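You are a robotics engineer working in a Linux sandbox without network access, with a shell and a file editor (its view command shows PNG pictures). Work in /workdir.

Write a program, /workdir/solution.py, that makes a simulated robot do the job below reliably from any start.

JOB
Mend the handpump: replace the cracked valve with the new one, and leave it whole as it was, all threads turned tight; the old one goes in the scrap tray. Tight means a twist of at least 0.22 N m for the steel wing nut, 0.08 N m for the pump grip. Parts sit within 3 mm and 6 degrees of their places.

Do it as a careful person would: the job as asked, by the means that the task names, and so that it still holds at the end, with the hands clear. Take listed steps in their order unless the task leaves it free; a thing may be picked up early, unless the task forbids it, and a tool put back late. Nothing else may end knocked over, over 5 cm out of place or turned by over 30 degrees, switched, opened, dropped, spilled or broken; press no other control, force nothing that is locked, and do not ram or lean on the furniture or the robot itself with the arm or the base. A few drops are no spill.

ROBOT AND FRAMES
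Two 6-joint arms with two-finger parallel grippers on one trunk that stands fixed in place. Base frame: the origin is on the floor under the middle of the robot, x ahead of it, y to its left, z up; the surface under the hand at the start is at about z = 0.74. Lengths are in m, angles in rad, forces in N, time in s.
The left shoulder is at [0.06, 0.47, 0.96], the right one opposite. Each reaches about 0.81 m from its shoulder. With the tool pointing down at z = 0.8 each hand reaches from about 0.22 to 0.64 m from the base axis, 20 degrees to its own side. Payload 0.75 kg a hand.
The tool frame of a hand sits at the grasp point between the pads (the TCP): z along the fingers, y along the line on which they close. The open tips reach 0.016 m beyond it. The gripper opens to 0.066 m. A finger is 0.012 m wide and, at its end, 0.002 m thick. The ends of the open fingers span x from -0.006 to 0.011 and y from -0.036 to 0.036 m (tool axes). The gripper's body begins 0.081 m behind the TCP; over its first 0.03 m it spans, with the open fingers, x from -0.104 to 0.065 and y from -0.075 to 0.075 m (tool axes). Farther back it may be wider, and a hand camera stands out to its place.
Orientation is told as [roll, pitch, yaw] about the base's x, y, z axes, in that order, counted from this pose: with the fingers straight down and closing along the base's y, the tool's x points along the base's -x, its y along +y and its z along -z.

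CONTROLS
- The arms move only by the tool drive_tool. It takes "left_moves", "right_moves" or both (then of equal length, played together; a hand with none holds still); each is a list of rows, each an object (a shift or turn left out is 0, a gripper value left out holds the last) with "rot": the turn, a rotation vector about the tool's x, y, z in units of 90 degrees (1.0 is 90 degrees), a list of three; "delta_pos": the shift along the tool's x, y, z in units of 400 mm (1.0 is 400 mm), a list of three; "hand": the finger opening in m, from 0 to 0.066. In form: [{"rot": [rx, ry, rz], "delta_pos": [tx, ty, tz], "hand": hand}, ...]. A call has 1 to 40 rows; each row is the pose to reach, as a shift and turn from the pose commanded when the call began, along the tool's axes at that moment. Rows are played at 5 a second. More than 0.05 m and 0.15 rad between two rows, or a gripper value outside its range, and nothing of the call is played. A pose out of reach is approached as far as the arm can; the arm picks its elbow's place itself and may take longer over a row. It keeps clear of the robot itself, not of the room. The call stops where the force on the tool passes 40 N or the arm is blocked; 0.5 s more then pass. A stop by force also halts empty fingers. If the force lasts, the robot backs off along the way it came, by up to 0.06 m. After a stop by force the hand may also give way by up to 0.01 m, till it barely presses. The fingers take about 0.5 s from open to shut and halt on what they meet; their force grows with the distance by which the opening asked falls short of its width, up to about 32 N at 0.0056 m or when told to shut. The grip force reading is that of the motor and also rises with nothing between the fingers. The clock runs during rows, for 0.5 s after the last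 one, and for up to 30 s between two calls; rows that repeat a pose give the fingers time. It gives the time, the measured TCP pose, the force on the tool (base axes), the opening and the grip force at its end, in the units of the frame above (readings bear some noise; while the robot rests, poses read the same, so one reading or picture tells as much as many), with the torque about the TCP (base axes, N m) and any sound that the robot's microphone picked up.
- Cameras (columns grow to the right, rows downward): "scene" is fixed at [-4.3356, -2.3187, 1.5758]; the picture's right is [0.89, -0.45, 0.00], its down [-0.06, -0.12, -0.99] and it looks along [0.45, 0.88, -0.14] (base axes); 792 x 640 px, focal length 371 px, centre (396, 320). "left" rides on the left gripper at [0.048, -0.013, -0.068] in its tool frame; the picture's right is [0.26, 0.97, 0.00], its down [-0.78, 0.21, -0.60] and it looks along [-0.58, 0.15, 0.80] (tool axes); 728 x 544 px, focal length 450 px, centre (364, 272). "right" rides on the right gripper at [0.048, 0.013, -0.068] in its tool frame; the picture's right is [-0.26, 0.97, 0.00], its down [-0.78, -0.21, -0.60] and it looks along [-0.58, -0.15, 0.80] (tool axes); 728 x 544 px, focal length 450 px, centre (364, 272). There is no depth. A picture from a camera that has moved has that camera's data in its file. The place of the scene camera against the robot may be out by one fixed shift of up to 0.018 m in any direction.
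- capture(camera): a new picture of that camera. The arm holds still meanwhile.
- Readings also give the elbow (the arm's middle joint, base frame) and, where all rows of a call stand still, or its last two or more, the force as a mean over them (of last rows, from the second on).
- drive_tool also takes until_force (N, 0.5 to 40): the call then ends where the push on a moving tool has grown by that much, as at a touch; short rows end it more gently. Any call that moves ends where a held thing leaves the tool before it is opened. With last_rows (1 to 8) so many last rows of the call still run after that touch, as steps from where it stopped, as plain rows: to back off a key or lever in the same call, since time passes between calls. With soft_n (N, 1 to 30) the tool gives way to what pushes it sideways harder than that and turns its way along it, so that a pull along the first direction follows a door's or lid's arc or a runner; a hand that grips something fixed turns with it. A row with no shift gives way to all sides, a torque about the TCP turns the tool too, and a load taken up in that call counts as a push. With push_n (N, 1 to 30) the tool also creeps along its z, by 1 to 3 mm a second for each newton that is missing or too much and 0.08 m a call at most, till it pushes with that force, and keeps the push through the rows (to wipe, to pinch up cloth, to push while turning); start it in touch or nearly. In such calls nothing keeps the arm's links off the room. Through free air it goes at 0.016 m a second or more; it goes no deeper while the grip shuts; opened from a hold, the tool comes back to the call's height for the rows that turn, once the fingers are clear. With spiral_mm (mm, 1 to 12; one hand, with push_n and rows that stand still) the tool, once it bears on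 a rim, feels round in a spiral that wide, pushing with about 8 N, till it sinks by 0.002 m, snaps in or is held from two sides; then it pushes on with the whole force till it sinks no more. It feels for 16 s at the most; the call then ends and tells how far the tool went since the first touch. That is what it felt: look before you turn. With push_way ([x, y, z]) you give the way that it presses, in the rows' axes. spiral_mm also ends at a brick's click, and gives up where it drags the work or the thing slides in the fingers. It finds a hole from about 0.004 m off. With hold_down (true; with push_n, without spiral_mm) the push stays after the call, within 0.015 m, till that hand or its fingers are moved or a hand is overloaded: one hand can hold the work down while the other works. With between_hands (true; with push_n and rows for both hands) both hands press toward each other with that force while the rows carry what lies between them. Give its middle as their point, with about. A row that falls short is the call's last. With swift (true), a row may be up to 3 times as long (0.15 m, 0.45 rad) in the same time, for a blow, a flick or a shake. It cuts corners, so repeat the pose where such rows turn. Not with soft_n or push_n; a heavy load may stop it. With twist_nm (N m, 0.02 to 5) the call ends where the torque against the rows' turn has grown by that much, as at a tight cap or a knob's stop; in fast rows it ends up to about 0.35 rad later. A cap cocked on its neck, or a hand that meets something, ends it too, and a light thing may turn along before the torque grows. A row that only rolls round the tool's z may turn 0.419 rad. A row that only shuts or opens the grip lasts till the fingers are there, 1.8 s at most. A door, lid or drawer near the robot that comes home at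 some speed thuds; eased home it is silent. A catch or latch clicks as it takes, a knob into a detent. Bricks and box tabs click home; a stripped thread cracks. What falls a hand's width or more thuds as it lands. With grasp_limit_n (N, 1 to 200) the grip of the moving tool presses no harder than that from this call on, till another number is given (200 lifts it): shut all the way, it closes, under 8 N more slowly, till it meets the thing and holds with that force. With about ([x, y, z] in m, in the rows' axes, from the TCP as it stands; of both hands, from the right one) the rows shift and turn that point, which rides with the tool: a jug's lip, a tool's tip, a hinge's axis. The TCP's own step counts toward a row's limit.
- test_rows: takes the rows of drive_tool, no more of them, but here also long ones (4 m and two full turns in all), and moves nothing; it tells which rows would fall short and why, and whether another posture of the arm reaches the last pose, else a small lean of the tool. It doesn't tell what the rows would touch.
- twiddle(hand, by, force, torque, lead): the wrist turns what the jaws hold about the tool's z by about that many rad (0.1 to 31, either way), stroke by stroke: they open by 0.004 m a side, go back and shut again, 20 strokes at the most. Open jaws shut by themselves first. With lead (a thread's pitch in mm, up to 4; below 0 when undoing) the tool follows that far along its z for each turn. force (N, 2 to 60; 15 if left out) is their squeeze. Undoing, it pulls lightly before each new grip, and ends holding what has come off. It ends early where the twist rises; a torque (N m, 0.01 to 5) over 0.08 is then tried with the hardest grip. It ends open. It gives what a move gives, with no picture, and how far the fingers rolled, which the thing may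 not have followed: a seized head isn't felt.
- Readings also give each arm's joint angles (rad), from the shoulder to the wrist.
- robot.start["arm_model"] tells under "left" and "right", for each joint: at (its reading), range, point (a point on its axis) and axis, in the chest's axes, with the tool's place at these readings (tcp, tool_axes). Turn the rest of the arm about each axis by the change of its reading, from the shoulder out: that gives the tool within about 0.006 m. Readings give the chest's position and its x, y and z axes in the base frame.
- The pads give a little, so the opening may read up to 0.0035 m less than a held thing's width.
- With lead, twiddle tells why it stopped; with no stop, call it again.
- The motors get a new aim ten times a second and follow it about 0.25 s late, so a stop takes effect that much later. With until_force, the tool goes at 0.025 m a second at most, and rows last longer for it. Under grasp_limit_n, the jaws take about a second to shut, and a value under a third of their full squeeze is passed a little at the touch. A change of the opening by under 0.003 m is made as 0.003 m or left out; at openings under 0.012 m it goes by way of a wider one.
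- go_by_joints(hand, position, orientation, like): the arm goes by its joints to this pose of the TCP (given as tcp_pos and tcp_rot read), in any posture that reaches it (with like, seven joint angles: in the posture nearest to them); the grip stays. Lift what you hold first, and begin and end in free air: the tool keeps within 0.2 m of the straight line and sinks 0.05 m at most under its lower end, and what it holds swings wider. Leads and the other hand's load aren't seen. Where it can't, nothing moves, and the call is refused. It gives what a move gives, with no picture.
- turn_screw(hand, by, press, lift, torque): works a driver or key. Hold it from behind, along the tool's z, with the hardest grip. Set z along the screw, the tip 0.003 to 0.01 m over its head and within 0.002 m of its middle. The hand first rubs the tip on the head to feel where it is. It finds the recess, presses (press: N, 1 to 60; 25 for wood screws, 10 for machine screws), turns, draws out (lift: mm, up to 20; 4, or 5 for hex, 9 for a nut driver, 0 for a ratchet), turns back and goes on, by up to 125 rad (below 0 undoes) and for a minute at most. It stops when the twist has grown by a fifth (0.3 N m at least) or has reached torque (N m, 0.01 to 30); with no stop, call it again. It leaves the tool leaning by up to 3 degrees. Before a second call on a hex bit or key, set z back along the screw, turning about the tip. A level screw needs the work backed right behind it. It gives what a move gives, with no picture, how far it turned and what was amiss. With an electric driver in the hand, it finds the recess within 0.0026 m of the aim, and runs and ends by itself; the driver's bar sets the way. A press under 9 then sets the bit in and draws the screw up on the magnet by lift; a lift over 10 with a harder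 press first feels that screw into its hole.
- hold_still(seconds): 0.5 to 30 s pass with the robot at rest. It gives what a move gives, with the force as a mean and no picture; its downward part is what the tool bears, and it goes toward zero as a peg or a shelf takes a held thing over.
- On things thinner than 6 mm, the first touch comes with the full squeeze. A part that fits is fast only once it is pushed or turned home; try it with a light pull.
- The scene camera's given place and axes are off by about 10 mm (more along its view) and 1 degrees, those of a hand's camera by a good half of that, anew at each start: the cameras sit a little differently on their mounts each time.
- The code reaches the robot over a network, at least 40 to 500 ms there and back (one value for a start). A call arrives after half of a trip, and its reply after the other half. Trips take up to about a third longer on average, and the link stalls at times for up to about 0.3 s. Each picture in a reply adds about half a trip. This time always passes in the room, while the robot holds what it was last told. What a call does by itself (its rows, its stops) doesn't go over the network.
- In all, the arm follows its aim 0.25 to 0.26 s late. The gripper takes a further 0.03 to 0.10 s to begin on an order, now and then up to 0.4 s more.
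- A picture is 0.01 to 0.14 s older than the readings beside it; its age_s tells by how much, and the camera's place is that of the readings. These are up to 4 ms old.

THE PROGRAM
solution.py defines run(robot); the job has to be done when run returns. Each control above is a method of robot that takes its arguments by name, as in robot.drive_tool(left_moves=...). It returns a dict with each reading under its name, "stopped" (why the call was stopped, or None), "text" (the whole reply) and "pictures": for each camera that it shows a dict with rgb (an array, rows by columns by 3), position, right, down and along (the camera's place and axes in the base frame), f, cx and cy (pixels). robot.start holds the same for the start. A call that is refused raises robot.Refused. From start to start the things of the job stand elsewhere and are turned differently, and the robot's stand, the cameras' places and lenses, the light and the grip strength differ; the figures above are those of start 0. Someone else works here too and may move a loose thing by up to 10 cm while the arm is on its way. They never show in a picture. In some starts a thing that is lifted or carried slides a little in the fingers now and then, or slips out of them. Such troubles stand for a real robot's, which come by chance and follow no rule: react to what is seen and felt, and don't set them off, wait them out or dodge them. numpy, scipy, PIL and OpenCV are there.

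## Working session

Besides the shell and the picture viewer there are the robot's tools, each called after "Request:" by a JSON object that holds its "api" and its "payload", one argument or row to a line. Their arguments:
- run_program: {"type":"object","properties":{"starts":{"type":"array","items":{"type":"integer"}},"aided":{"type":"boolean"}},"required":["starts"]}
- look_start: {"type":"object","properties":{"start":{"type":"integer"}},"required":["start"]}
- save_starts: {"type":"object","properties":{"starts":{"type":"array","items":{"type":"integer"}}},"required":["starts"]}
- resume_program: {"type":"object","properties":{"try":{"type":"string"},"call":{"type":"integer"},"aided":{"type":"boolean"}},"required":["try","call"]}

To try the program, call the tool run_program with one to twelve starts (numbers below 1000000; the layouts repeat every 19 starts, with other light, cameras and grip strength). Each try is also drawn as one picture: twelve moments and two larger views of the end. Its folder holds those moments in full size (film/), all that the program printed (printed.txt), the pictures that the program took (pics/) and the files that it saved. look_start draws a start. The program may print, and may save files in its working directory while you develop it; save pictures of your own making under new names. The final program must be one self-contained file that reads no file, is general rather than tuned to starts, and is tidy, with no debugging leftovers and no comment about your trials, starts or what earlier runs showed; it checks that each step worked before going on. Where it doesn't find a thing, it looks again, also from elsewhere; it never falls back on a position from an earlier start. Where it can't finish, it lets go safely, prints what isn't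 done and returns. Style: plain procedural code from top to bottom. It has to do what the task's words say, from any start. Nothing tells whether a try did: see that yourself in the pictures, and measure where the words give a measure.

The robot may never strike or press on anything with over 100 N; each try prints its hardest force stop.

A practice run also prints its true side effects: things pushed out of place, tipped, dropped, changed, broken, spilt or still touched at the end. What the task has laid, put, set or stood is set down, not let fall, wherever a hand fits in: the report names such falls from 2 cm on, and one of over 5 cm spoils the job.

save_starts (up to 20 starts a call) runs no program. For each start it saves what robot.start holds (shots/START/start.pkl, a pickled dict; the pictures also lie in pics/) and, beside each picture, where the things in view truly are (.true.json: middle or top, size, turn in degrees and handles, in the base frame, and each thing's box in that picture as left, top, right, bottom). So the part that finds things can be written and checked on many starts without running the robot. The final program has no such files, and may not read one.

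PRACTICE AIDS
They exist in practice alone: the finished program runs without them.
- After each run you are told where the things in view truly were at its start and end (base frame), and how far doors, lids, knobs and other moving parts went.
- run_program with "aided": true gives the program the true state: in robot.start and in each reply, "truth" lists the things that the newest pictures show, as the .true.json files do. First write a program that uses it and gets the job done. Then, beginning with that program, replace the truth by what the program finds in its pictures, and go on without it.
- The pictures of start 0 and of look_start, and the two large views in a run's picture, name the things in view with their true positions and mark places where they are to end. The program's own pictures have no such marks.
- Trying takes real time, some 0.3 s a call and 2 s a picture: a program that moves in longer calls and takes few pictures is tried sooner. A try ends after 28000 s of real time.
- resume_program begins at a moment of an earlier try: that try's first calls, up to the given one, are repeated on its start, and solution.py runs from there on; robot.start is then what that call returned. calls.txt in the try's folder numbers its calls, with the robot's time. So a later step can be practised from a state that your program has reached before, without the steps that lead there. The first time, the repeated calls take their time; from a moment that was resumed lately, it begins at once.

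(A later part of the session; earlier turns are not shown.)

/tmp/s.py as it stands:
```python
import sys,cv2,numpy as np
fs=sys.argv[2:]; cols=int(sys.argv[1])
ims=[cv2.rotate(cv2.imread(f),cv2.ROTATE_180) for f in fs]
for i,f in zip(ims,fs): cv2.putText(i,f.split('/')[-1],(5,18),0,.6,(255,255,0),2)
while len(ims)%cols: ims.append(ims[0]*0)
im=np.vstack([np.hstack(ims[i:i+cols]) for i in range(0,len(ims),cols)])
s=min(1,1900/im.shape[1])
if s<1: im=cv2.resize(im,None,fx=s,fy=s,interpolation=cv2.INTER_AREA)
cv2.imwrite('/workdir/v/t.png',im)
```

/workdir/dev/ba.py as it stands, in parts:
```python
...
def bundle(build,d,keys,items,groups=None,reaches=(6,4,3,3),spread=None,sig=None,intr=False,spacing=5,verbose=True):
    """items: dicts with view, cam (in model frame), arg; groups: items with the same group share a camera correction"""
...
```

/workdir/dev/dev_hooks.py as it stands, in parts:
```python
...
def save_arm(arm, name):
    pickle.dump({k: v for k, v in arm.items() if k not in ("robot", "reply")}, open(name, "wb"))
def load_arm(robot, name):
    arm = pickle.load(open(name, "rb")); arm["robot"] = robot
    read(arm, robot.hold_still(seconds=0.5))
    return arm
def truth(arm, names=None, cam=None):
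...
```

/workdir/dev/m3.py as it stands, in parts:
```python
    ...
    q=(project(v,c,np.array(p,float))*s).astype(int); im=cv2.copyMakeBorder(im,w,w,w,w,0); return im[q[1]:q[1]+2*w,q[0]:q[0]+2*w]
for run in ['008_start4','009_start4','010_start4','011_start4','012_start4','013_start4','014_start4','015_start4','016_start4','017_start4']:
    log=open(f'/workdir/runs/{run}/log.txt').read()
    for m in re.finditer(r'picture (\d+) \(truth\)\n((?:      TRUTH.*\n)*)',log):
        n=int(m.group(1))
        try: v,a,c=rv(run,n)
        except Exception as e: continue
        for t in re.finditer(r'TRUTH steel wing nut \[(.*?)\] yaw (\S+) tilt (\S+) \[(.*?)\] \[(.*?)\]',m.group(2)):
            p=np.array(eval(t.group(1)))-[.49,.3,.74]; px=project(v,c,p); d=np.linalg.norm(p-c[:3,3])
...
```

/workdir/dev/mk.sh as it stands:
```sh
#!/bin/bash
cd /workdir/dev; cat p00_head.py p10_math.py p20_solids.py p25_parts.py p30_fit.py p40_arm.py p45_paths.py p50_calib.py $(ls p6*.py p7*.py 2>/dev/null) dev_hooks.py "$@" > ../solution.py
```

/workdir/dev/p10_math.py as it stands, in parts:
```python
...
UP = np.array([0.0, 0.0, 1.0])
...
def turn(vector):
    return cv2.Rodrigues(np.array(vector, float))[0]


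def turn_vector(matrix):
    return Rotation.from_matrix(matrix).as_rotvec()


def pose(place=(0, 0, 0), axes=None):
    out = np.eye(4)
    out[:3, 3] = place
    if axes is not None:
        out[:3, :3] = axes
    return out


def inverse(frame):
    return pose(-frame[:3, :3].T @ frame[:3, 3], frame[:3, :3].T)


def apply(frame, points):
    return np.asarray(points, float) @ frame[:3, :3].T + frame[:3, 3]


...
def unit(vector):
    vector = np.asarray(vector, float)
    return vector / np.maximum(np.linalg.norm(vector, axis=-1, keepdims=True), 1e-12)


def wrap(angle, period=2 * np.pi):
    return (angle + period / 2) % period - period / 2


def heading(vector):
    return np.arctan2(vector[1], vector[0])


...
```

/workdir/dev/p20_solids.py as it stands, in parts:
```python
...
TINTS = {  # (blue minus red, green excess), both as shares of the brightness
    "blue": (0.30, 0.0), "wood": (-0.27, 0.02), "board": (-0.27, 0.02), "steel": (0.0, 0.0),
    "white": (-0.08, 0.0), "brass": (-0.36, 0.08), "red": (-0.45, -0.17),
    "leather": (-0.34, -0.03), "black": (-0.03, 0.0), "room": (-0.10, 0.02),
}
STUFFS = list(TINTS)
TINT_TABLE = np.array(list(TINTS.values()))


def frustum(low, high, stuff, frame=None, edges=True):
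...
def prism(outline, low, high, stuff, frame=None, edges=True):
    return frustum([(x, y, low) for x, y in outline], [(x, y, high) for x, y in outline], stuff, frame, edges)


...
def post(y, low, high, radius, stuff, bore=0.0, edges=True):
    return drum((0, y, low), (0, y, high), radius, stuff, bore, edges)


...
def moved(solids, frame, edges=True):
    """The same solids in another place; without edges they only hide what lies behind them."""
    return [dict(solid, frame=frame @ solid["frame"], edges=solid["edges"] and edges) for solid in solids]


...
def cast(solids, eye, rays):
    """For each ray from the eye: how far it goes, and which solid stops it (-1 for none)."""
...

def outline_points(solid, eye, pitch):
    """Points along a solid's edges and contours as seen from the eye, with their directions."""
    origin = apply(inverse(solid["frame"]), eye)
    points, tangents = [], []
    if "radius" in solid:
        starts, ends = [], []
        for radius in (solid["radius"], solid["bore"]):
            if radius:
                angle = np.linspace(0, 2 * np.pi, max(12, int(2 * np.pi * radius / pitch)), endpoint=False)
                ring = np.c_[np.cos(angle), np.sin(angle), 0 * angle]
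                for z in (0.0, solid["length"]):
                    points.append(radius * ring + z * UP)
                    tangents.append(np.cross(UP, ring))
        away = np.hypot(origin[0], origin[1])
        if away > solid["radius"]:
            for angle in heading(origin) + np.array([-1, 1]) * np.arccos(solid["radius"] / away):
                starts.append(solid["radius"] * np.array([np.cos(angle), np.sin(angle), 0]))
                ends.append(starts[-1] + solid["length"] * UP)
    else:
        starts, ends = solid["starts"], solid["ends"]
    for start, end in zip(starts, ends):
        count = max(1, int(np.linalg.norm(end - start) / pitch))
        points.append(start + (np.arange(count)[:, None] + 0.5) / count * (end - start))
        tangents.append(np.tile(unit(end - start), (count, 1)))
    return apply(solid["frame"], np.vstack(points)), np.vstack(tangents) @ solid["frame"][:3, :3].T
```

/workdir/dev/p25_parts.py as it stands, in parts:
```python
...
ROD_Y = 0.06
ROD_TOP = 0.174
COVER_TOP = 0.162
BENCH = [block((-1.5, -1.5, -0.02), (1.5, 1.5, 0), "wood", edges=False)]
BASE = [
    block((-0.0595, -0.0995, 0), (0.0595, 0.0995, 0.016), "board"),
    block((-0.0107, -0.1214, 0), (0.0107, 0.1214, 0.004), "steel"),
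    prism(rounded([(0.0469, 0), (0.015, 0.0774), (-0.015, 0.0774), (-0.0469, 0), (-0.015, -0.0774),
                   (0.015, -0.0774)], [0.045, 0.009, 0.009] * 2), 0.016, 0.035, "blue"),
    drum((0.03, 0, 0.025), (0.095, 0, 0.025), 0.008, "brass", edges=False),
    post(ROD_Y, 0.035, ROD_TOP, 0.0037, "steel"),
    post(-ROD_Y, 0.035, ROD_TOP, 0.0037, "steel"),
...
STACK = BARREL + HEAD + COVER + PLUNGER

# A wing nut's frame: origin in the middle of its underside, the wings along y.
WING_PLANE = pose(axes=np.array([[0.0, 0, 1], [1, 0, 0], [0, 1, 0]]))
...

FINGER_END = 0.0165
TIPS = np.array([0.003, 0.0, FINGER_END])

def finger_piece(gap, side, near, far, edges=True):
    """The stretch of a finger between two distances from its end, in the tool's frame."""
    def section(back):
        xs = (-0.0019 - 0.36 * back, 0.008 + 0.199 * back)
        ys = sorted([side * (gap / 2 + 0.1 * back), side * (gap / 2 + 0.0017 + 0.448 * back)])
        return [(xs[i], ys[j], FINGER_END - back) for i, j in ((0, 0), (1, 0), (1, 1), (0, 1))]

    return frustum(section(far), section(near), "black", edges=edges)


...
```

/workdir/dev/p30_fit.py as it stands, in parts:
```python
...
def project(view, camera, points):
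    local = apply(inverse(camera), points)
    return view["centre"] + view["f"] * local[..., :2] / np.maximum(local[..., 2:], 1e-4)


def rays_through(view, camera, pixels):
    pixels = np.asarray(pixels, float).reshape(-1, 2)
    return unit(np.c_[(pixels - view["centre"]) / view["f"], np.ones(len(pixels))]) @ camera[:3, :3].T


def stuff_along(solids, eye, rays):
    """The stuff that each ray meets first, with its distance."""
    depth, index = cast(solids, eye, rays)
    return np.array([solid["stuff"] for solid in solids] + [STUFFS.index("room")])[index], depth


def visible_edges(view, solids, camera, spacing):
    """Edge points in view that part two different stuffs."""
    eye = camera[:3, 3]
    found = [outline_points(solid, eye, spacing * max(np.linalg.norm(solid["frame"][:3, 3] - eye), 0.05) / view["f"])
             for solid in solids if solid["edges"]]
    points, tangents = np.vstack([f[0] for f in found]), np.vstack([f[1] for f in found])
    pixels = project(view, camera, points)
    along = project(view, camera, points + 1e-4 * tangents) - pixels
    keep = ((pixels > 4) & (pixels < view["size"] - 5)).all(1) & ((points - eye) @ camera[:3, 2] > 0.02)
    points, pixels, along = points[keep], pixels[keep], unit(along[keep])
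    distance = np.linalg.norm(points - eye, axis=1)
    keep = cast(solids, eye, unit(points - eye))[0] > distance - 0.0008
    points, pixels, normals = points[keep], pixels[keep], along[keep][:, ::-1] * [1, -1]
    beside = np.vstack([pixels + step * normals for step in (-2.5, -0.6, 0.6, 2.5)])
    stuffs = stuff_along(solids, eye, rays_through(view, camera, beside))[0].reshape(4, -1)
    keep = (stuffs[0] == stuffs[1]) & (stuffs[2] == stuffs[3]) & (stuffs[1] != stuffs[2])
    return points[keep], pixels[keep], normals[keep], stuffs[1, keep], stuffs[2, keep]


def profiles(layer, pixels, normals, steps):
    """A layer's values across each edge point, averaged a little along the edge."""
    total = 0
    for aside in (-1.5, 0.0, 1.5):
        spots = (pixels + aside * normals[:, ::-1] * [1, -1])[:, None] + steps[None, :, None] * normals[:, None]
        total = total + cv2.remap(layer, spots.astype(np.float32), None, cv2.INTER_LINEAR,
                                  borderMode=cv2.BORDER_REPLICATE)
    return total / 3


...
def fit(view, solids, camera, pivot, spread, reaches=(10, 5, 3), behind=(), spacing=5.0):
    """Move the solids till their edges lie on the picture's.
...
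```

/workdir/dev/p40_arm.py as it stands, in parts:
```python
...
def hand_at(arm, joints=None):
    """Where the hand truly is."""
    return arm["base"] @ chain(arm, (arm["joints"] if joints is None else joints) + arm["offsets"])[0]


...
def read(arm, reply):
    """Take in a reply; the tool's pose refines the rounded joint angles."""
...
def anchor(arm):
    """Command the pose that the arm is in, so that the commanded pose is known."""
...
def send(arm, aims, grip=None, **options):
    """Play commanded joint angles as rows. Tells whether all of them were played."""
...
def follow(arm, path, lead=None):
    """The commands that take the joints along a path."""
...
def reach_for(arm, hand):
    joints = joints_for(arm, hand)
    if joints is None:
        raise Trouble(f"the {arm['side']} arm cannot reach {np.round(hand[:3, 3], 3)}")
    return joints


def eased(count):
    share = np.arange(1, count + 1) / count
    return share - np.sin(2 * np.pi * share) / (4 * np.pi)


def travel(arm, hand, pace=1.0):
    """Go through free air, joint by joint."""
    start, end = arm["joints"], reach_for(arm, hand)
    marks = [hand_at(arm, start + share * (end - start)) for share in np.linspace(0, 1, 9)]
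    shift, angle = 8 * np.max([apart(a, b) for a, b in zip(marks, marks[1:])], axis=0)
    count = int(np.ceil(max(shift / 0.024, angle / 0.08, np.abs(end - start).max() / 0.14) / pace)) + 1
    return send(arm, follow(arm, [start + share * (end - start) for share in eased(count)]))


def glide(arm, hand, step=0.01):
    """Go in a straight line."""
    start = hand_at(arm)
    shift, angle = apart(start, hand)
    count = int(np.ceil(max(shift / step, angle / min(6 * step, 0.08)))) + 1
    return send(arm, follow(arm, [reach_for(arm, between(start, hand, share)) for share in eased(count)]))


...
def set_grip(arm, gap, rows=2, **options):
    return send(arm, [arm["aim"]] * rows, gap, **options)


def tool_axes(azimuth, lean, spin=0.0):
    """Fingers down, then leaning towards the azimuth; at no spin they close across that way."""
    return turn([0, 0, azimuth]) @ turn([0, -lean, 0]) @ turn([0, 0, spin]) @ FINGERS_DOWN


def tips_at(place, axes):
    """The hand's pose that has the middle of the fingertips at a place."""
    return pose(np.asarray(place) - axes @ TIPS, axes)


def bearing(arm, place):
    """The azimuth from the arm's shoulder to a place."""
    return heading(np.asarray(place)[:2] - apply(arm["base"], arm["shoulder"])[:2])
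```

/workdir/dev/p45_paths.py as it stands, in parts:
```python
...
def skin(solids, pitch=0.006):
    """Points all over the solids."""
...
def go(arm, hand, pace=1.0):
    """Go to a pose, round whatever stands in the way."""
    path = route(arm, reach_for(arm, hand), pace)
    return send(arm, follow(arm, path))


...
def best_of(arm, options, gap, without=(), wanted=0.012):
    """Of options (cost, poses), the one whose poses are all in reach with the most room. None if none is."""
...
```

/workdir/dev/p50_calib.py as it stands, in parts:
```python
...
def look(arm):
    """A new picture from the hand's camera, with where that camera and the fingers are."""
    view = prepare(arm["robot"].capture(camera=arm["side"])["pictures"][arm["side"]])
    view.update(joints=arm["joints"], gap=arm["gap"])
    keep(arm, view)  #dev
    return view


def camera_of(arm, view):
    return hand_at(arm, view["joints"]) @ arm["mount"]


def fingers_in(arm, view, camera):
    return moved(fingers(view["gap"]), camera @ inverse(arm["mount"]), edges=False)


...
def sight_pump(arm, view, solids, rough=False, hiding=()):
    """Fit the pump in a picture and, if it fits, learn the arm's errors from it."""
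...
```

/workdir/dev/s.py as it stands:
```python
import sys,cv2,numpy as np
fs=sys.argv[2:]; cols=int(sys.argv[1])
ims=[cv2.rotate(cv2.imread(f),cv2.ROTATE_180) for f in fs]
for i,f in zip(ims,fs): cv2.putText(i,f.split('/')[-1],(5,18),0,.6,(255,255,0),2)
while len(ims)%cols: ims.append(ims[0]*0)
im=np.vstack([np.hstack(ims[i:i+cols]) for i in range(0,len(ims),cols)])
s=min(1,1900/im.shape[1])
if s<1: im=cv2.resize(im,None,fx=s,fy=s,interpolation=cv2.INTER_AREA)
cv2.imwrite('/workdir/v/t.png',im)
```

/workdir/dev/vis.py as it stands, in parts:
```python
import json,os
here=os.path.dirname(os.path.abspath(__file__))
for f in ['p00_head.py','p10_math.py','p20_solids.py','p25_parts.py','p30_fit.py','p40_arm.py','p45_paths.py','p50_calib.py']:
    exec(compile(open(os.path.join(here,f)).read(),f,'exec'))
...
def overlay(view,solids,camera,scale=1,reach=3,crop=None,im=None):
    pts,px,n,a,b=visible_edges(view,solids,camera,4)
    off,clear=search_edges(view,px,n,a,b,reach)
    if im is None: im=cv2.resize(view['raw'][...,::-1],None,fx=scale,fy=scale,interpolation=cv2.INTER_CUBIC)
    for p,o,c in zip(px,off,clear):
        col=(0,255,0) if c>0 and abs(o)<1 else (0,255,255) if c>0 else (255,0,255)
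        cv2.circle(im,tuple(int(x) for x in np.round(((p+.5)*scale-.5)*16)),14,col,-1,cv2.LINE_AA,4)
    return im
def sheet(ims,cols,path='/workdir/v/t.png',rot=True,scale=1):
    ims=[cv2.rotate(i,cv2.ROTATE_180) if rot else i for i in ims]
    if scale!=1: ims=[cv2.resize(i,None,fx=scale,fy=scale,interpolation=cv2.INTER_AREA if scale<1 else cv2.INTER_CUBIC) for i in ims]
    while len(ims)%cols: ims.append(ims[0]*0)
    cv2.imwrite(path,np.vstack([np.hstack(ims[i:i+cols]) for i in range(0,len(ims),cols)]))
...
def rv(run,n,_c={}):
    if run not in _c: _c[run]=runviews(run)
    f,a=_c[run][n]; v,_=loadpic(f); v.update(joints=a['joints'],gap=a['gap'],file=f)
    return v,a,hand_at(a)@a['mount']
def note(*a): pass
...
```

View /workdir/v/t.png

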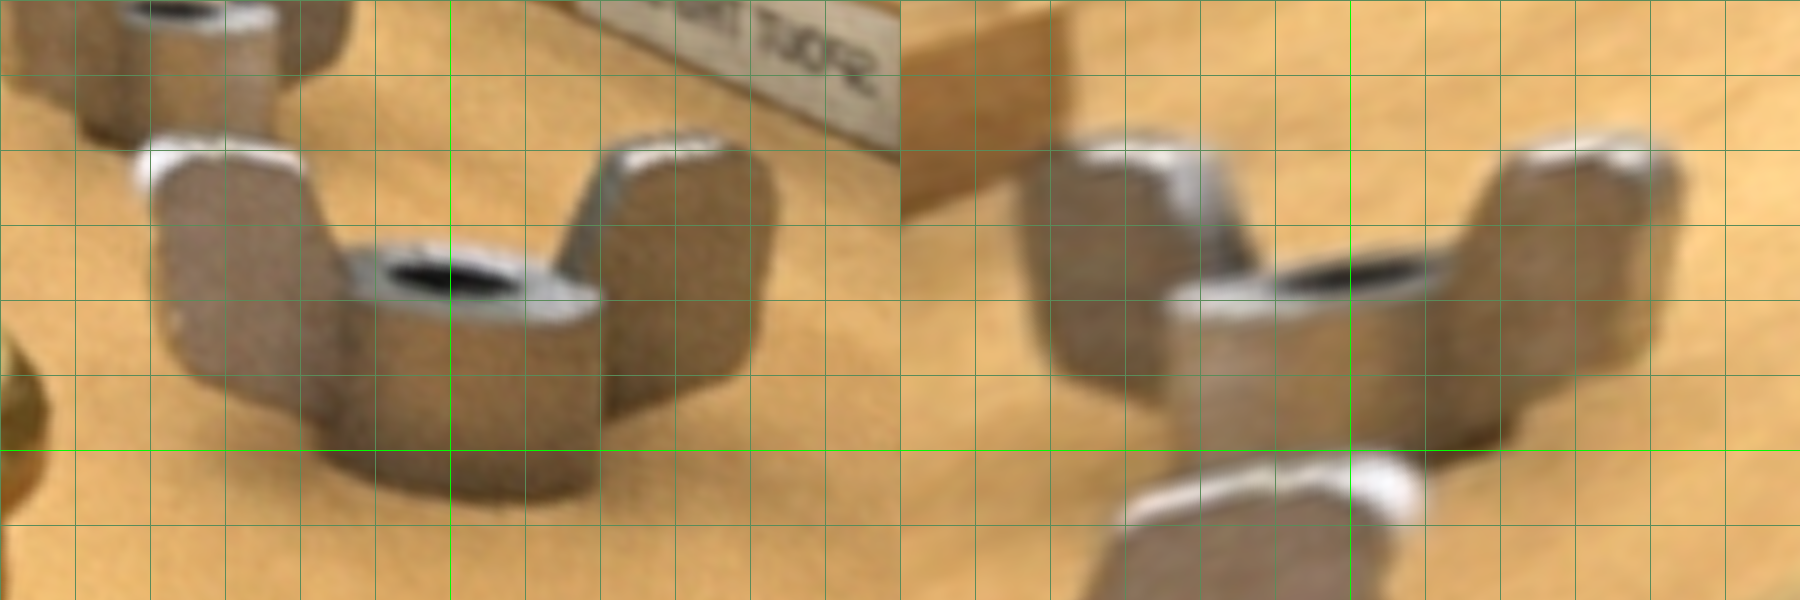

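```bash
cd /workdir/dev; python - <<'E'
s=open('p20_solids.py').read()
s=s.replace('''TINT_TABLE = np.array(list(TINTS.values()))
''','''TINT_TABLE = np.array(list(TINTS.values()))
HIDES, OUTLINE, CREASES = 0, 1, 2  # which of a solid's edges are looked for in pictures
''')
s=s.replace("edges=True","edges=OUTLINE")
s=s.replace('''def moved(solids, frame, edges=OUTLINE):
    """The same solids in another place; without edges they only hide what lies behind them."""
    return [dict(solid, frame=frame @ solid["frame"], edges=solid["edges"] and edges) for solid in solids]
''','''def moved(solids, frame, edges=CREASES):
    """The same solids in another place."""
    return [dict(solid, frame=frame @ solid["frame"], edges=min(solid["edges"], edges)) for solid in solids]
''')
s=s.replace('''def outline_points(''','''def facing(solids, index, points):
    """The normals at points that lie on the solids given by index."""
    normals = np.zeros_like(points)
    for i in np.unique(index[index >= 0]):
        solid, here = solids[i], index == i
        local = apply(inverse(solid["frame"]), points[here])
        if "radius" in solid:
            on_end = np.minimum(local[:, 2:], solid["length"] - local[:, 2:]) < 1e-6
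            local = np.where(on_end, np.sign(local[:, 2:] - 1e-5) * UP, unit(local * [1, 1, 0]))
        else:
            local = solid["normals"][(local @ solid["normals"].T - solid["offsets"]).argmax(1)]
        normals[here] = local @ solid["frame"][:3, :3].T
    return normals


def outline_points(''')
open('p20_solids.py','w').write(s)

s=open('p25_parts.py').read()
s=s.replace("edges=False","edges=HIDES").replace("edges=True","edges=OUTLINE")
s=s.replace('''    post(ROD_Y, 0.035, ROD_TOP, 0.0037, "steel"),''','''    post(0, SEAT_FLOOR, SEAT_RIM, 0.024, "brass", bore=0.021, edges=CREASES),
    post(0, SEAT_FLOOR, SEAT_FLOOR + 0.0002, 0.0118, "black"),
    post(ROD_Y, 0.035, ROD_TOP, 0.0037, "steel"),''')
s=s.replace("COVER_TOP = 0.162\n","COVER_TOP = 0.162\nSEAT_FLOOR, SEAT_RIM = 0.035, 0.045\n")
i=s.index("# A wing nut's frame"); j=s.index("FINGER_END = ")
s=s[:i]+'''# The loose parts have their origin in the middle of their underside. A nut's wings lie along y.
WING_PLANE = pose(axes=np.array([[0.0, 0, 1], [1, 0, 0], [0, 1, 0]]))
WING = np.array([(0.007, 0.002), (0.019, 0.0055), (0.021, 0.018), (0.019, 0.021), (0.011, 0.02), (0.007, 0.011)])
NUT = [post(0, 0, 0.012, 0.009, "steel", edges=CREASES), post(0, 0.011, 0.0121, 0.0044, "black"),
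       prism(WING, -0.002, 0.002, "steel", WING_PLANE, CREASES),
       prism(WING[::-1] * [-1, 1], -0.002, 0.002, "steel", WING_PLANE, CREASES)]
STEM = [post(0, 0.0036, 0.0056, 0.0119, "brass"), post(0, 0.0056, 0.0223, 0.0069, "brass", edges=CREASES)]
OLD_VALVE = [post(0, 0, 0.0036, 0.0203, "black")] + STEM
NEW_VALVE = [post(0, 0, 0.0036, 0.0203, "leather")] + STEM
CAGE = [post(0, 0, 0.005, 0.0195, "brass", edges=HIDES), post(0, 0.005, 0.009, 0.024, "brass"),
        post(0, 0.009, 0.025, 0.02, "brass", edges=HIDES), post(0, 0.025, 0.0272, 0.024, "brass"),
        post(0, 0.0272, 0.029, 0.0222, "brass", edges=CREASES)]


'''+s[j:]
open('p25_parts.py','w').write(s)

s=open('p30_fit.py').read()
i=s.index("def visible_edges"); j=s.index("def profiles")
s=s[:i]+'''def visible_edges(view, solids, camera, spacing):
    """Edge points in view that part two stuffs, or two faces of one, with the stuff on either side."""
    eye = camera[:3, 3]
    shown = [solid for solid in solids if solid["edges"]]
    found = [outline_points(solid, eye, spacing * max(np.linalg.norm(solid["frame"][:3, 3] - eye), 0.05) / view["f"])
             for solid in shown]
    points, tangents = np.vstack([f[0] for f in found]), np.vstack([f[1] for f in found])
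    creased = np.repeat([solid["edges"] == CREASES for solid in shown], [len(f[0]) for f in found])
    pixels = project(view, camera, points)
    normals = unit(project(view, camera, points + 1e-4 * tangents) - pixels)[:, ::-1] * [1, -1]
    keep = ((pixels > 4) & (pixels < view["size"] - 5)).all(1) & ((points - eye) @ camera[:3, 2] > 0.02)
    keep[keep] = cast(solids, eye, unit(points[keep] - eye))[0] > np.linalg.norm(points[keep] - eye, axis=1) - 0.0008
    points, pixels, normals, creased = points[keep], pixels[keep], normals[keep], creased[keep]
    rays = rays_through(view, camera, np.vstack([pixels + step * normals for step in (-2.5, -0.6, 0.6, 2.5)]))
    stuffs, depth, index = stuff_along(solids, eye, rays)
    stuffs, faces = stuffs.reshape(4, -1), facing(solids, index, eye + np.minimum(depth, 9)[:, None] * rays).reshape(4, -1, 3)
    alike = (faces[1:] * faces[:-1]).sum(2)
    creased &= (alike[0] > 0.7) & (alike[1] < 0.5) & (alike[2] > 0.7)
    keep = (stuffs[0] == stuffs[1]) & (stuffs[2] == stuffs[3]) & ((stuffs[1] != stuffs[2]) | creased)
    return points[keep], pixels[keep], normals[keep], stuffs[1, keep], stuffs[2, keep]


'''+s[j:]
s=s.replace('''    """The stuff that each ray meets first, with its distance."""''','''    """The stuff that each ray meets first, with its distance and its solid."""''')
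s=s.replace('''[STUFFS.index("room")])[index], depth''','''[STUFFS.index("room")])[index], depth, index''')
s=s.replace("edges=False","edges=HIDES")
open('p30_fit.py','w').write(s)
s=open('p50_calib.py').read().replace("edges=False","edges=HIDES"); open('p50_calib.py','w').write(s)
E
cat > m5.py <<'E'
from vis import *
from ba import *
import re
def cropat(im,v,c,p,s=3,w=240):
    q=(project(v,c,np.array(p,float))*s).astype(int); im=cv2.copyMakeBorder(im,w,w,w,w,0); return im[q[1]:q[1]+2*w,q[0]:q[0]+2*w]
def nut(d):
    W=np.array([(0.007,d['z0']),(d['y1'],d['z1']),(d['y2'],d['z2']),(d['y3'],d['z3']),(d['y4'],d['z4']),(d['y5'],.011)])
    return [post(0,0,d['h'],d['r'],'steel',edges=CREASES),post(0,.011,d['h']+.0001,d['b'],'black'),prism(W,-d['t'],d['t'],'steel',WING_PLANE,CREASES),prism(W[::-1]*[-1,1],-d['t'],d['t'],'steel',WING_PLANE,CREASES)]
items=[]
for run in ['008_start4','009_start4','011_start4','012_start4','013_start4','014_start4','015_start4','016_start4','017_start4']:
    log=open(f'/workdir/runs/{run}/log.txt').read()
    for m in re.finditer(r'picture (\d+) \(truth\)\n((?:      TRUTH.*\n)*)',log):
        n=int(m.group(1))
        try: v,a,c=rv(run,n)
        except Exception as e: continue
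        for t in re.finditer(r'TRUTH steel wing nut \[(.*?)\] yaw (\S+) tilt (\S+) \[(.*?)\] \[(.*?)\]',m.group(2)):
            p=np.array(eval(t.group(1)))-[.49,.3,.74]; px=project(v,c,p); d=np.linalg.norm(p-c[:3,3])
            p[2]=eval(t.group(4))[0]-.74
            if (px>60).all() and (px<v['size']-60).all() and d<.2 and 'left' in v['file'] and t.group(3)=='0':
                at=pose(p,turn([0,0,np.radians(float(t.group(2))+90)]))
                back=moved(BASE+(STACK if run<'017' else [])+BENCH+fingers_in(a,v,c),np.eye(4),HIDES)
                mo,share,count,cov=fit(v,moved(NUT,at),c,p,[.01,.01,.05,.002,.002,.001],(8,4,3),back,3)
                if count>80: items.append(dict(view=v,cam=inverse(mo@at)@c,arg=moved(back,inverse(mo@at)),tag=f'{run[:3]}/{n} {share:.2f} {count}',off=(mo@at)[:3,3]-p))
print(len(items)); print(np.array([i['off'] for i in items]).std(0)*1000,np.array([i['off'] for i in items]).mean(0)*1000)
d=dict(z0=.002,y1=.019,z1=.0055,y2=.021,z2=.018,y3=.019,z3=.021,y4=.011,z4=.02,y5=.007,h=.012,r=.009,b=.0044,t=.002)
B=lambda d,arg: nut(d)+arg
d,acc=bundle(B,d,list(d),items,reaches=(4,3,3),spread=[.003]*3+[.0005]*3,sig={k:.0002 for k in d},spacing=3)
ims=[]
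for i in items[::max(1,len(items)//20)][:20]:
    s=np.linalg.norm(i['cam'][:3,3])/.058
    im=cv2.rotate(cropat(overlay(i['view'],B(d,i['arg']),i['cam'],scale=s),i['view'],i['cam'],[0,0,.011],s,188),cv2.ROTATE_180)
    cv2.putText(im,i['tag'],(3,14),0,.5,(255,255,0),1); ims.append(im)
sheet(ims,5,rot=False)
E
time python m5.py
```

```text
49
[0.5228 0.4573 0.416 ] [ 0.2014  0.2083 -1.0344]
4 n 11465 median 0.335 in1 0.78 intr 
3 n 11396 median 0.324 in1 0.787 intr 
3 n 11643 median 0.334 in1 0.779 intr 
z0=0.00163(0.11), y1=0.01899(0.03), z1=0.00560(0.10), y2=0.02129(0.02), z2=0.01797(0.06), y3=0.01909(0.04), z3=0.02114(0.05), y4=0.01110(0.03), z4=0.02051(0.05), y5=0.00688(0.04), h=0.01189(0.05), r=0.00893(0.01), b=0.00431(0.01), t=0.00193(0.01)
real	0m28.077s
user	0m27.336s
sys	0m1.098s
```

View /workdir/v/t.png

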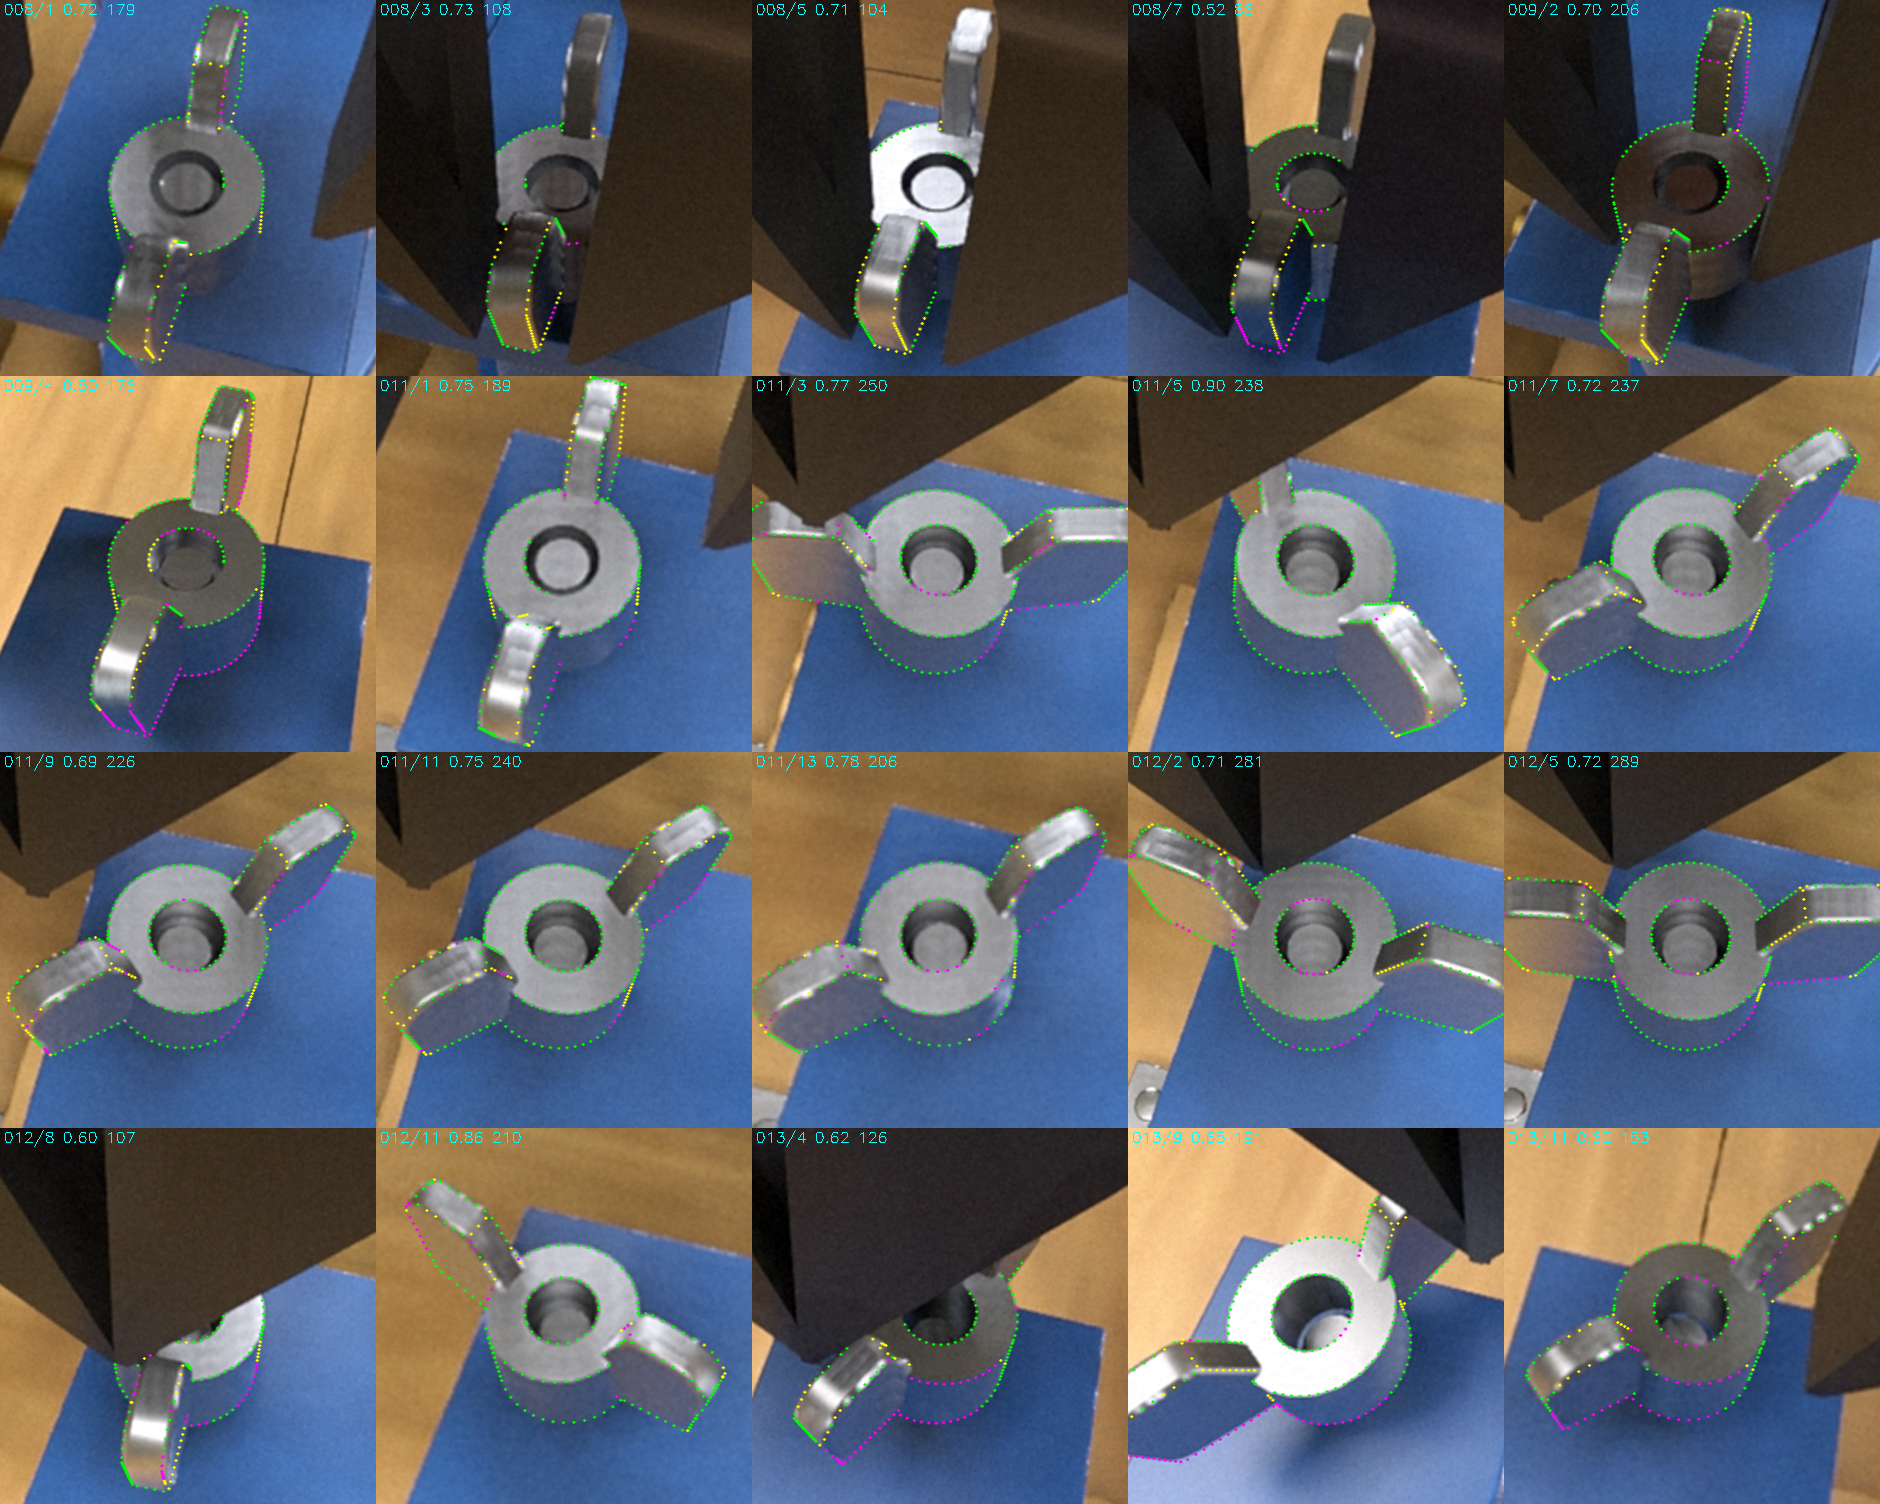

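```bash
cd /workdir/dev; python - <<'E'
s=open('p25_parts.py').read()
s=s.replace("WING = np.array([(0.007, 0.002), (0.019, 0.0055), (0.021, 0.018), (0.019, 0.021), (0.011, 0.02), (0.007, 0.011)])",
"WING = np.array([(0.007, 0.0016), (0.019, 0.0056), (0.0213, 0.018), (0.0191, 0.0211), (0.0111, 0.0205), (0.0069, 0.011)])")
s=s.replace('post(0, 0, 0.012, 0.009, "steel", edges=CREASES), post(0, 0.011, 0.0121, 0.0044, "black")','post(0, 0, 0.012, 0.0089, "steel", edges=CREASES), post(0, 0.011, 0.0121, 0.0043, "black")')
open('p25_parts.py','w').write(s)
s=open('p40_arm.py').read()
s=s.replace('''def glide(arm, hand, step=0.01):
    """Go in a straight line."""
    start = hand_at(arm)''','''def glide(arm, hand, step=0.01, lead=None):
    """Go in a straight line."""
    start = hand_at(arm)''').replace("for share in eased(count)]))\n\n\ndef nudge","for share in eased(count)], lead))\n\n\ndef nudge")
open('p40_arm.py','w').write(s)
E
cat > p60_things.py <<'E'
# ---------------------------------------------------------------- where the things are

def new_thing(solids, at=None):
    return dict(solids=solids, skin=skin(solids), at=at)


def scenery(arm, view, without):
    """Everything else that is known, as something that can hide a thing or lie behind it."""
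    solids = BENCH + fingers_in(arm, view, camera_of(arm, view))
    for name, thing in arm["things"].items():
        at = hand_at(arm, view["joints"]) @ arm["in_hand"] if name == arm["held"] else thing["at"]
        if name not in without and at is not None:
            solids = solids + moved(thing["solids"], at, HIDES)
    return solids


def refit(arm, view, name, at, spread, reaches=(10, 5, 3)):
    """Fit a thing that is about at this pose. Returns its pose, and the share and number of matching edges."""
    motion, share, count, _ = fit(view, moved(arm["things"][name]["solids"], at), camera_of(arm, view), at[:3, 3],
                                  spread, reaches, scenery(arm, view, [name]), 3.0)
    note("refit", name, round(share, 2), count, (motion @ at)[:3, 3] * 1000, "moved", (motion @ at - at)[:3, 3] * 1000, np.degrees(turn_vector(motion[:3, :3])))  #dev
    return motion @ at, share, count


E
sed -i "s/'p50_calib.py'\]:/'p50_calib.py']+sorted(os.path.basename(f) for f in glob.glob(here+'\/p[67]*.py')):/; s/^import json,os/import json,os,glob/" vis.py
cat > x3.py <<'E'
def around(L,place,leans,hover=.05,step=10):
    b=bearing(L,place)
    return [(lean+.1*abs(wrap(a-b)),[tips_at(np.array(place)+h*UP,tool_axes(a,lean)) for h in (0,hover)]) for lean in leans for a in np.radians(np.arange(-180,180,step))]
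def part(L): return (hand_at(L)@L['in_hand'])[:3,3]*1000
def pick(L,name,z,gap):
    T=L['things']; p=T[name]['at'][:3,3]+z*UP
    o=best_of(L,around(L,p,[0,.15,.3,.45]),gap,[name]); set_grip(L,gap,1); go(L,o[1][1])
    v=look(L); at,_,_=refit(L,v,name,T[name]['at'],[.003,.003,.003,.003,.003,.0005])
    h=tips_at(at[:3,3]+z*UP,o[1][0][:3,:3]); glide(L,h,.008); set_grip(L,0)
    L['held']=name; L['in_hand']=inverse(hand_at(L))@at; T[name]['at']=None
    glide(L,pose(.04*UP)@h,.01)
def trial(L,name,floor,rim,offs):
    o=best_of(L,[(abs(a+.9),[pose([0,0,rim+h],turn([0,0,a-heading(-hand_at(L)[:3,0])])@(hand_at(L)@L['in_hand'])[:3,:3])@inverse(L['in_hand']) for h in (.012,)]) for a in np.arange(-3,3,.15)],L['gap'])
    go(L,o[1][0])
    v=look(L); sight_pump(L,v,BASE,hiding=scenery(L,v,['base']))
    at,_,_=refit(L,v,name,hand_at(L)@L['in_hand'],[.03,.03,.003,.002,.002,.001]); L['in_hand']=inverse(hand_at(L))@at
    truth(L,[name]); note('part',part(L))
    ax=turn([0,0,heading(at[:3,0])])
    for off in offs:
        note('== offset',off)
        H=lambda z,dx=0,dy=0: pose([off[0]+dx,off[1]+dy,z],ax)@inverse(L['in_hand'])
        glide(L,H(rim+.012),.005)
        glide(L,H(rim+.003),.003); lead=reach_for(L,H(rim+.003))-L['joints']; note('part',part(L))
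        glide(L,H(rim-.005),.002,lead); note('part',part(L))
        if part(L)[2]>rim*1000-2.5:
            for r0 in (0,.0015):
                k=np.arange(1,17); r=r0+.0015*np.minimum(k/8,1)
                send(L,follow(L,[reach_for(L,H(rim-.005,a*np.cos(b),a*np.sin(b))) for a,b in zip(r,k*np.pi/4)],lead)); note('wobbled',part(L))
                if part(L)[2]<rim*1000-2.5: break
        truth(L,[name])
    off=(0,0); glide(L,H(floor),.003); note('part',part(L)); set_grip(L,L['gap']+.012); L['held']=None; L['things'][name]['at']=pose([0,0,floor])
    glide(L,pose(.05*UP)@hand_at(L)); truth(L,[name])
def run(robot):
    L=load_arm(robot,'/workdir/runs/019_start4/L.pkl'); anchor(L); L['held']=None
    T=L['things']=dict(base=new_thing(BASE,np.eye(4)),stack=new_thing(STACK,pose([.021,.221,-.035],turn([0,0,.35]))),
        cage=new_thing(CAGE,pose([-.202,.16,0])),n0=new_thing(NUT,pose([-.131,.099,0],turn([0,0,1.57]))),n1=new_thing(NUT,pose([-.12,.016,0],turn([0,0,1.2]))),
        cracked=new_thing(OLD_VALVE,pose([-.11,-.14,0])),new=new_thing(NEW_VALVE,pose([-.194,-.251,0])))
    pick(L,'new',.010,.03)
    trial(L,'new',.035,.045,[(0,0),(.001,0),(0,.0015),(-.002,0),(0,-.003),(0,0)])
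    pick(L,'cage',.016,.062)
    trial(L,'cage',.040,.045,[(0,0),(.001,0),(0,.002),(-.003,0),(0,0)])
    save_arm(L,'L.pkl')
E
./mk.sh x3.py; tail -2 ../runs/019_start4/calls.txt
```

```text
261 454.8 s drive_tool
262 455.0 s capture
```

Request:
{"api": "resume_program", "payload": {
  "try": "019_start4",
  "call": 262,
  "aided": true
}}

```text
start 4: the program crashed; ended at 532 s after 47 calls; force stops 0; side effects: lp cage is still touched; picture: runs/020_start4/film.png
truly, at the start (base frame, m): new valve middle [0.296, 0.049, 0.751], turned 68.0 degrees; pump barrel middle [0.49, 0.3, 0.82], turned -90.0 degrees; spout head middle [0.467, 0.3, 0.875], turned -90.0 degrees; pump cover middle [0.49, 0.3, 0.903], turned -90.0 degrees; steel wing nut middle [0.49, 0.36, 0.913], turned -90.0 degrees; steel wing nut middle [0.49, 0.24, 0.913], turned -90.0 degrees; pump grip middle [0.49, 0.3, 0.948], turned -90.0 degrees
truly, at the end (base frame, m): valve cage middle [0.289, 0.459, 0.795], turned -40.0 degrees; pump barrel middle [0.511, 0.521, 0.785], turned -70.0 degrees; spout head middle [0.49, 0.512, 0.84], turned -68.0 degrees; pump cover middle [0.508, 0.519, 0.868], turned -73.0 degrees; steel wing nut middle [0.359, 0.399, 0.751], turned 0.0 degrees; steel wing nut middle [0.37, 0.316, 0.751], turned 158.0 degrees; pump grip middle [0.507, 0.518, 0.896], turned -70.0 degrees; cracked valve middle [0.38, 0.16, 0.751], turned -78.0 degrees; crusher crank middle [0.539, -0.512, 0.773], turned -2.0 degrees
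Traceback (most recent call last):
  File "solution.py", line 958, in run
    trial(L,'cage',.040,.045,[(0,0),(.001,0),(0,.002),(-.003,0),(0,0)])
    ~~~~~^^^^^^^^^^^^^^^^^^^^^^^^^^^^^^^^^^^^^^^^^^^^^^^^^^^^^^^^^^^^^^
  File "solution.py", line 931, in trial
    go(L,o[1][0])
         ~^^^
TypeError: 'NoneType' object is not subscriptable
```

```bash
cd /workdir/runs/020_start4; cut -c1-170 log.txt | sed 's/ T=\[.*//'; cd pics; python /workdir/dev/s.py 3 $(ls *left.png | tail -11 | sed -n '1p;2p;4p;6p;10p;11p')
```

```text
   . l t=458.2 n=1 p=[-62.01 -23.82  74.13] gap=29.5 F=[ 0.1 -0.4  0.1]
   . l t=462.5 n=16 p=[-192.5  -252.91   77.23] gap=29.5 F=[-2.5  3.5  1. ]
picture 1 left t=462.5
refit new 0.9 263 [-193.51 -252.07    0.2 ] moved [ 0.49 -1.07  0.2 ] [-0.01 -0.   -0.  ]
   . l t=465.2 n=8 p=[-192.23 -255.31   27.78] gap=29.5 F=[-0.5  2.4  0.9]
   . l t=466.5 n=2 p=[-192.01 -255.35   26.9 ] gap=12.6 F=[-2.1  3.3  1.8]
   . l t=468.3 n=5 p=[-191.63 -254.05   65.32] gap=12.6 F=[ 0.8  0.4 -2.8]
tight route -0.006033497202385031 (0.03, np.float64(0.010198747645071001))
   . l t=474.4 n=23 p=[ 1.96 -3.   84.37] gap=12.6 F=[1.  1.1 0.6]
picture 2 left t=474.4
sight 0.51 210 off [-0.68  0.34 -1.37] 0.58
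refit new 0.72 229 [ 0.13 -0.14 57.28] moved [ 0.1  -0.4  -0.42] [-0.45 -1.1  -0.  ]
picture 3 (truth)
      TRUTH new valve [0.49, 0.3, 0.808] yaw 77.0 tilt 1 [0.797, 0.82] [0.041, 0.041, 0.023]
part [ 0.13 -0.14 57.28]
== offset (0, 0)
   . l t=476.5 n=2 p=[ 1.2  -2.75 83.59] gap=12.6 F=[-4.1  0.8 -1.2]
   . l t=478.0 n=4 p=[ 2.11 -2.88 75.29] gap=12.6 F=[ 0.4 -0.5  0.9]
part [-0.31 -0.08 48.23]
   . l t=479.9 n=6 p=[ 2.25 -2.81 67.9 ] gap=12.6 F=[ 0.  -0.1  0.8]
part [-0.17  0.02 40.85]
picture 4 (truth)
      TRUTH new valve [0.49, 0.3, 0.792] yaw 77.0 tilt 1 [0.78, 0.804] [0.041, 0.041, 0.023]
== offset (0.001, 0)
   . l t=482.0 n=5 p=[ 3.07 -2.51 84.04] gap=12.6 F=[ 0.2 -0.9 -2.5]
   . l t=483.5 n=4 p=[ 2.29 -2.13 73.89] gap=12.6 F=[-1.1 -0.1  0.8]
part [-0.21  0.76 46.86]
   . l t=485.2 n=5 p=[ 3.6  -2.36 67.18] gap=12.6 F=[-1.   0.1  0.8]
part [ 1.16  0.49 40.13]
picture 5 (truth)
      TRUTH new valve [0.491, 0.3, 0.792] yaw 77.0 tilt 1 [0.78, 0.804] [0.041, 0.041, 0.023]
== offset (0, 0.0015)
   . l t=487.3 n=5 p=[ 1.49 -1.51 83.15] gap=12.6 F=[-0.1 -0.1 -2.8]
   . l t=488.8 n=4 p=[ 2.41 -1.52 76.18] gap=12.6 F=[ 0.4 -0.3  1.3]
part [ 0.03  1.29 49.12]
   . l t=490.7 n=6 p=[ 2.28 -1.74 67.43] gap=12.6 F=[0.8 0.3 1.8]
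part [-0.18  1.03 40.38]
picture 6 (truth)
      TRUTH new valve [0.49, 0.301, 0.792] yaw 77.0 tilt 1 [0.78, 0.804] [0.041, 0.041, 0.023]
== offset (-0.002, 0)
   . l t=492.7 n=5 p=[ 1.86 -1.67 84.25] gap=12.6 F=[ 0.4  0.1 -2.4]
   . l t=494.4 n=5 p=[ 1.76 -2.01 75.29] gap=12.6 F=[1.  0.4 1.4]
part [-0.63  0.81 48.24]
   . l t=496.3 n=6 p=[ 1.39 -2.85 67.82] gap=12.6 F=[1.  0.8 1.1]
part [-0.9  -0.06 40.75]
picture 7 (truth)
      TRUTH new valve [0.489, 0.3, 0.792] yaw 77.0 tilt 1 [0.781, 0.804] [0.041, 0.041, 0.023]
== offset (0, -0.003)
   . l t=498.4 n=5 p=[ 1.49 -4.7  82.97] gap=12.6 F=[-0.1  0.5 -2.3]
   . l t=499.9 n=4 p=[ 2.45 -6.13 74.8 ] gap=12.6 F=[-3.7  2.6  0.5]
part [ 0.09 -3.24 47.75]
   . l t=501.6 n=5 p=[ 2.05 -7.06 71.57] gap=12.6 F=[-0.8 -0.5  8.1]
part [-0.28 -4.34 44.5 ]
   . l t=505.5 n=16 p=[ 4.27 -7.56 71.81] gap=12.6 F=[-4.4 -0.4  4.6]
wobbled [ 1.97 -4.86 44.74]
   . l t=509.4 n=16 p=[ 5.29 -6.17 71.48] gap=12.6 F=[-5.2  1.1  5.7]
wobbled [ 2.99 -3.37 44.42]
picture 8 (truth)
      TRUTH new valve [0.493, 0.296, 0.796] yaw 76.0 tilt 1 [0.784, 0.808] [0.041, 0.041, 0.023]
== offset (0, 0)
   . l t=511.2 n=4 p=[ 1.33 -2.41 84.35] gap=12.6 F=[ 3.3 -1.9 -2.2]
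   . l t=512.9 n=5 p=[ 2.27 -2.72 76.45] gap=12.6 F=[-0.8  0.3  1.1]
part [-0.13  0.13 49.4 ]
   . l t=514.8 n=6 p=[ 2.49 -2.63 66.52] gap=12.6 F=[ 0.2 -1.   1.2]
part [ 0.16  0.18 39.46]
picture 9 (truth)
      TRUTH new valve [0.49, 0.3, 0.791] yaw 76.0 tilt 1 [0.779, 0.803] [0.041, 0.041, 0.023]
   . l t=516.4 n=3 p=[ 2.13 -2.65 62.01] gap=12.6 F=[-1.2  0.6  1.7]
part [-0.26  0.2  34.96]
   . l t=517.6 n=2 p=[ 2.39 -2.72 61.55] gap=24.6 F=[ 0.3 -0.1  1.4]
   . l t=519.5 n=6 p=[  2.18  -1.49 110.49] gap=24.6 F=[ 0.7 -0.4 -2. ]
picture 10 (truth)
      TRUTH new valve [0.49, 0.3, 0.787] yaw 76.0 tilt 0 [0.775, 0.798] [0.041, 0.041, 0.023]
   . l t=521.0 n=1 p=[  3.19  -2.11 112.34] gap=61.6 F=[ 1.9 -0.9 -2.4]
tight route -0.00016259172817531184 (np.float64(0.010105261171727723), 0.03)
   . l t=525.8 n=19 p=[-198.14  158.44   81.73] gap=61.6 F=[ 0.6 -0.5  1. ]
picture 11 left t=525.8
refit cage 0.94 202 [-201.7   159.85    0.1 ] moved [ 0.3  -0.15  0.1 ] [ 0.   -0.05 -0.  ]
   . l t=528.7 n=8 p=[-198.97  161.44   32.46] gap=61.6 F=[0.4 0.3 0.9]
   . l t=530.5 n=2 p=[-200.51  160.9    31.65] gap=47.1 F=[ 0.8 -1.1  1. ]
   . l t=532.4 n=6 p=[-199.58  159.02   71.6 ] gap=45.9 F=[-0.8 -0.9 -3.6]
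```

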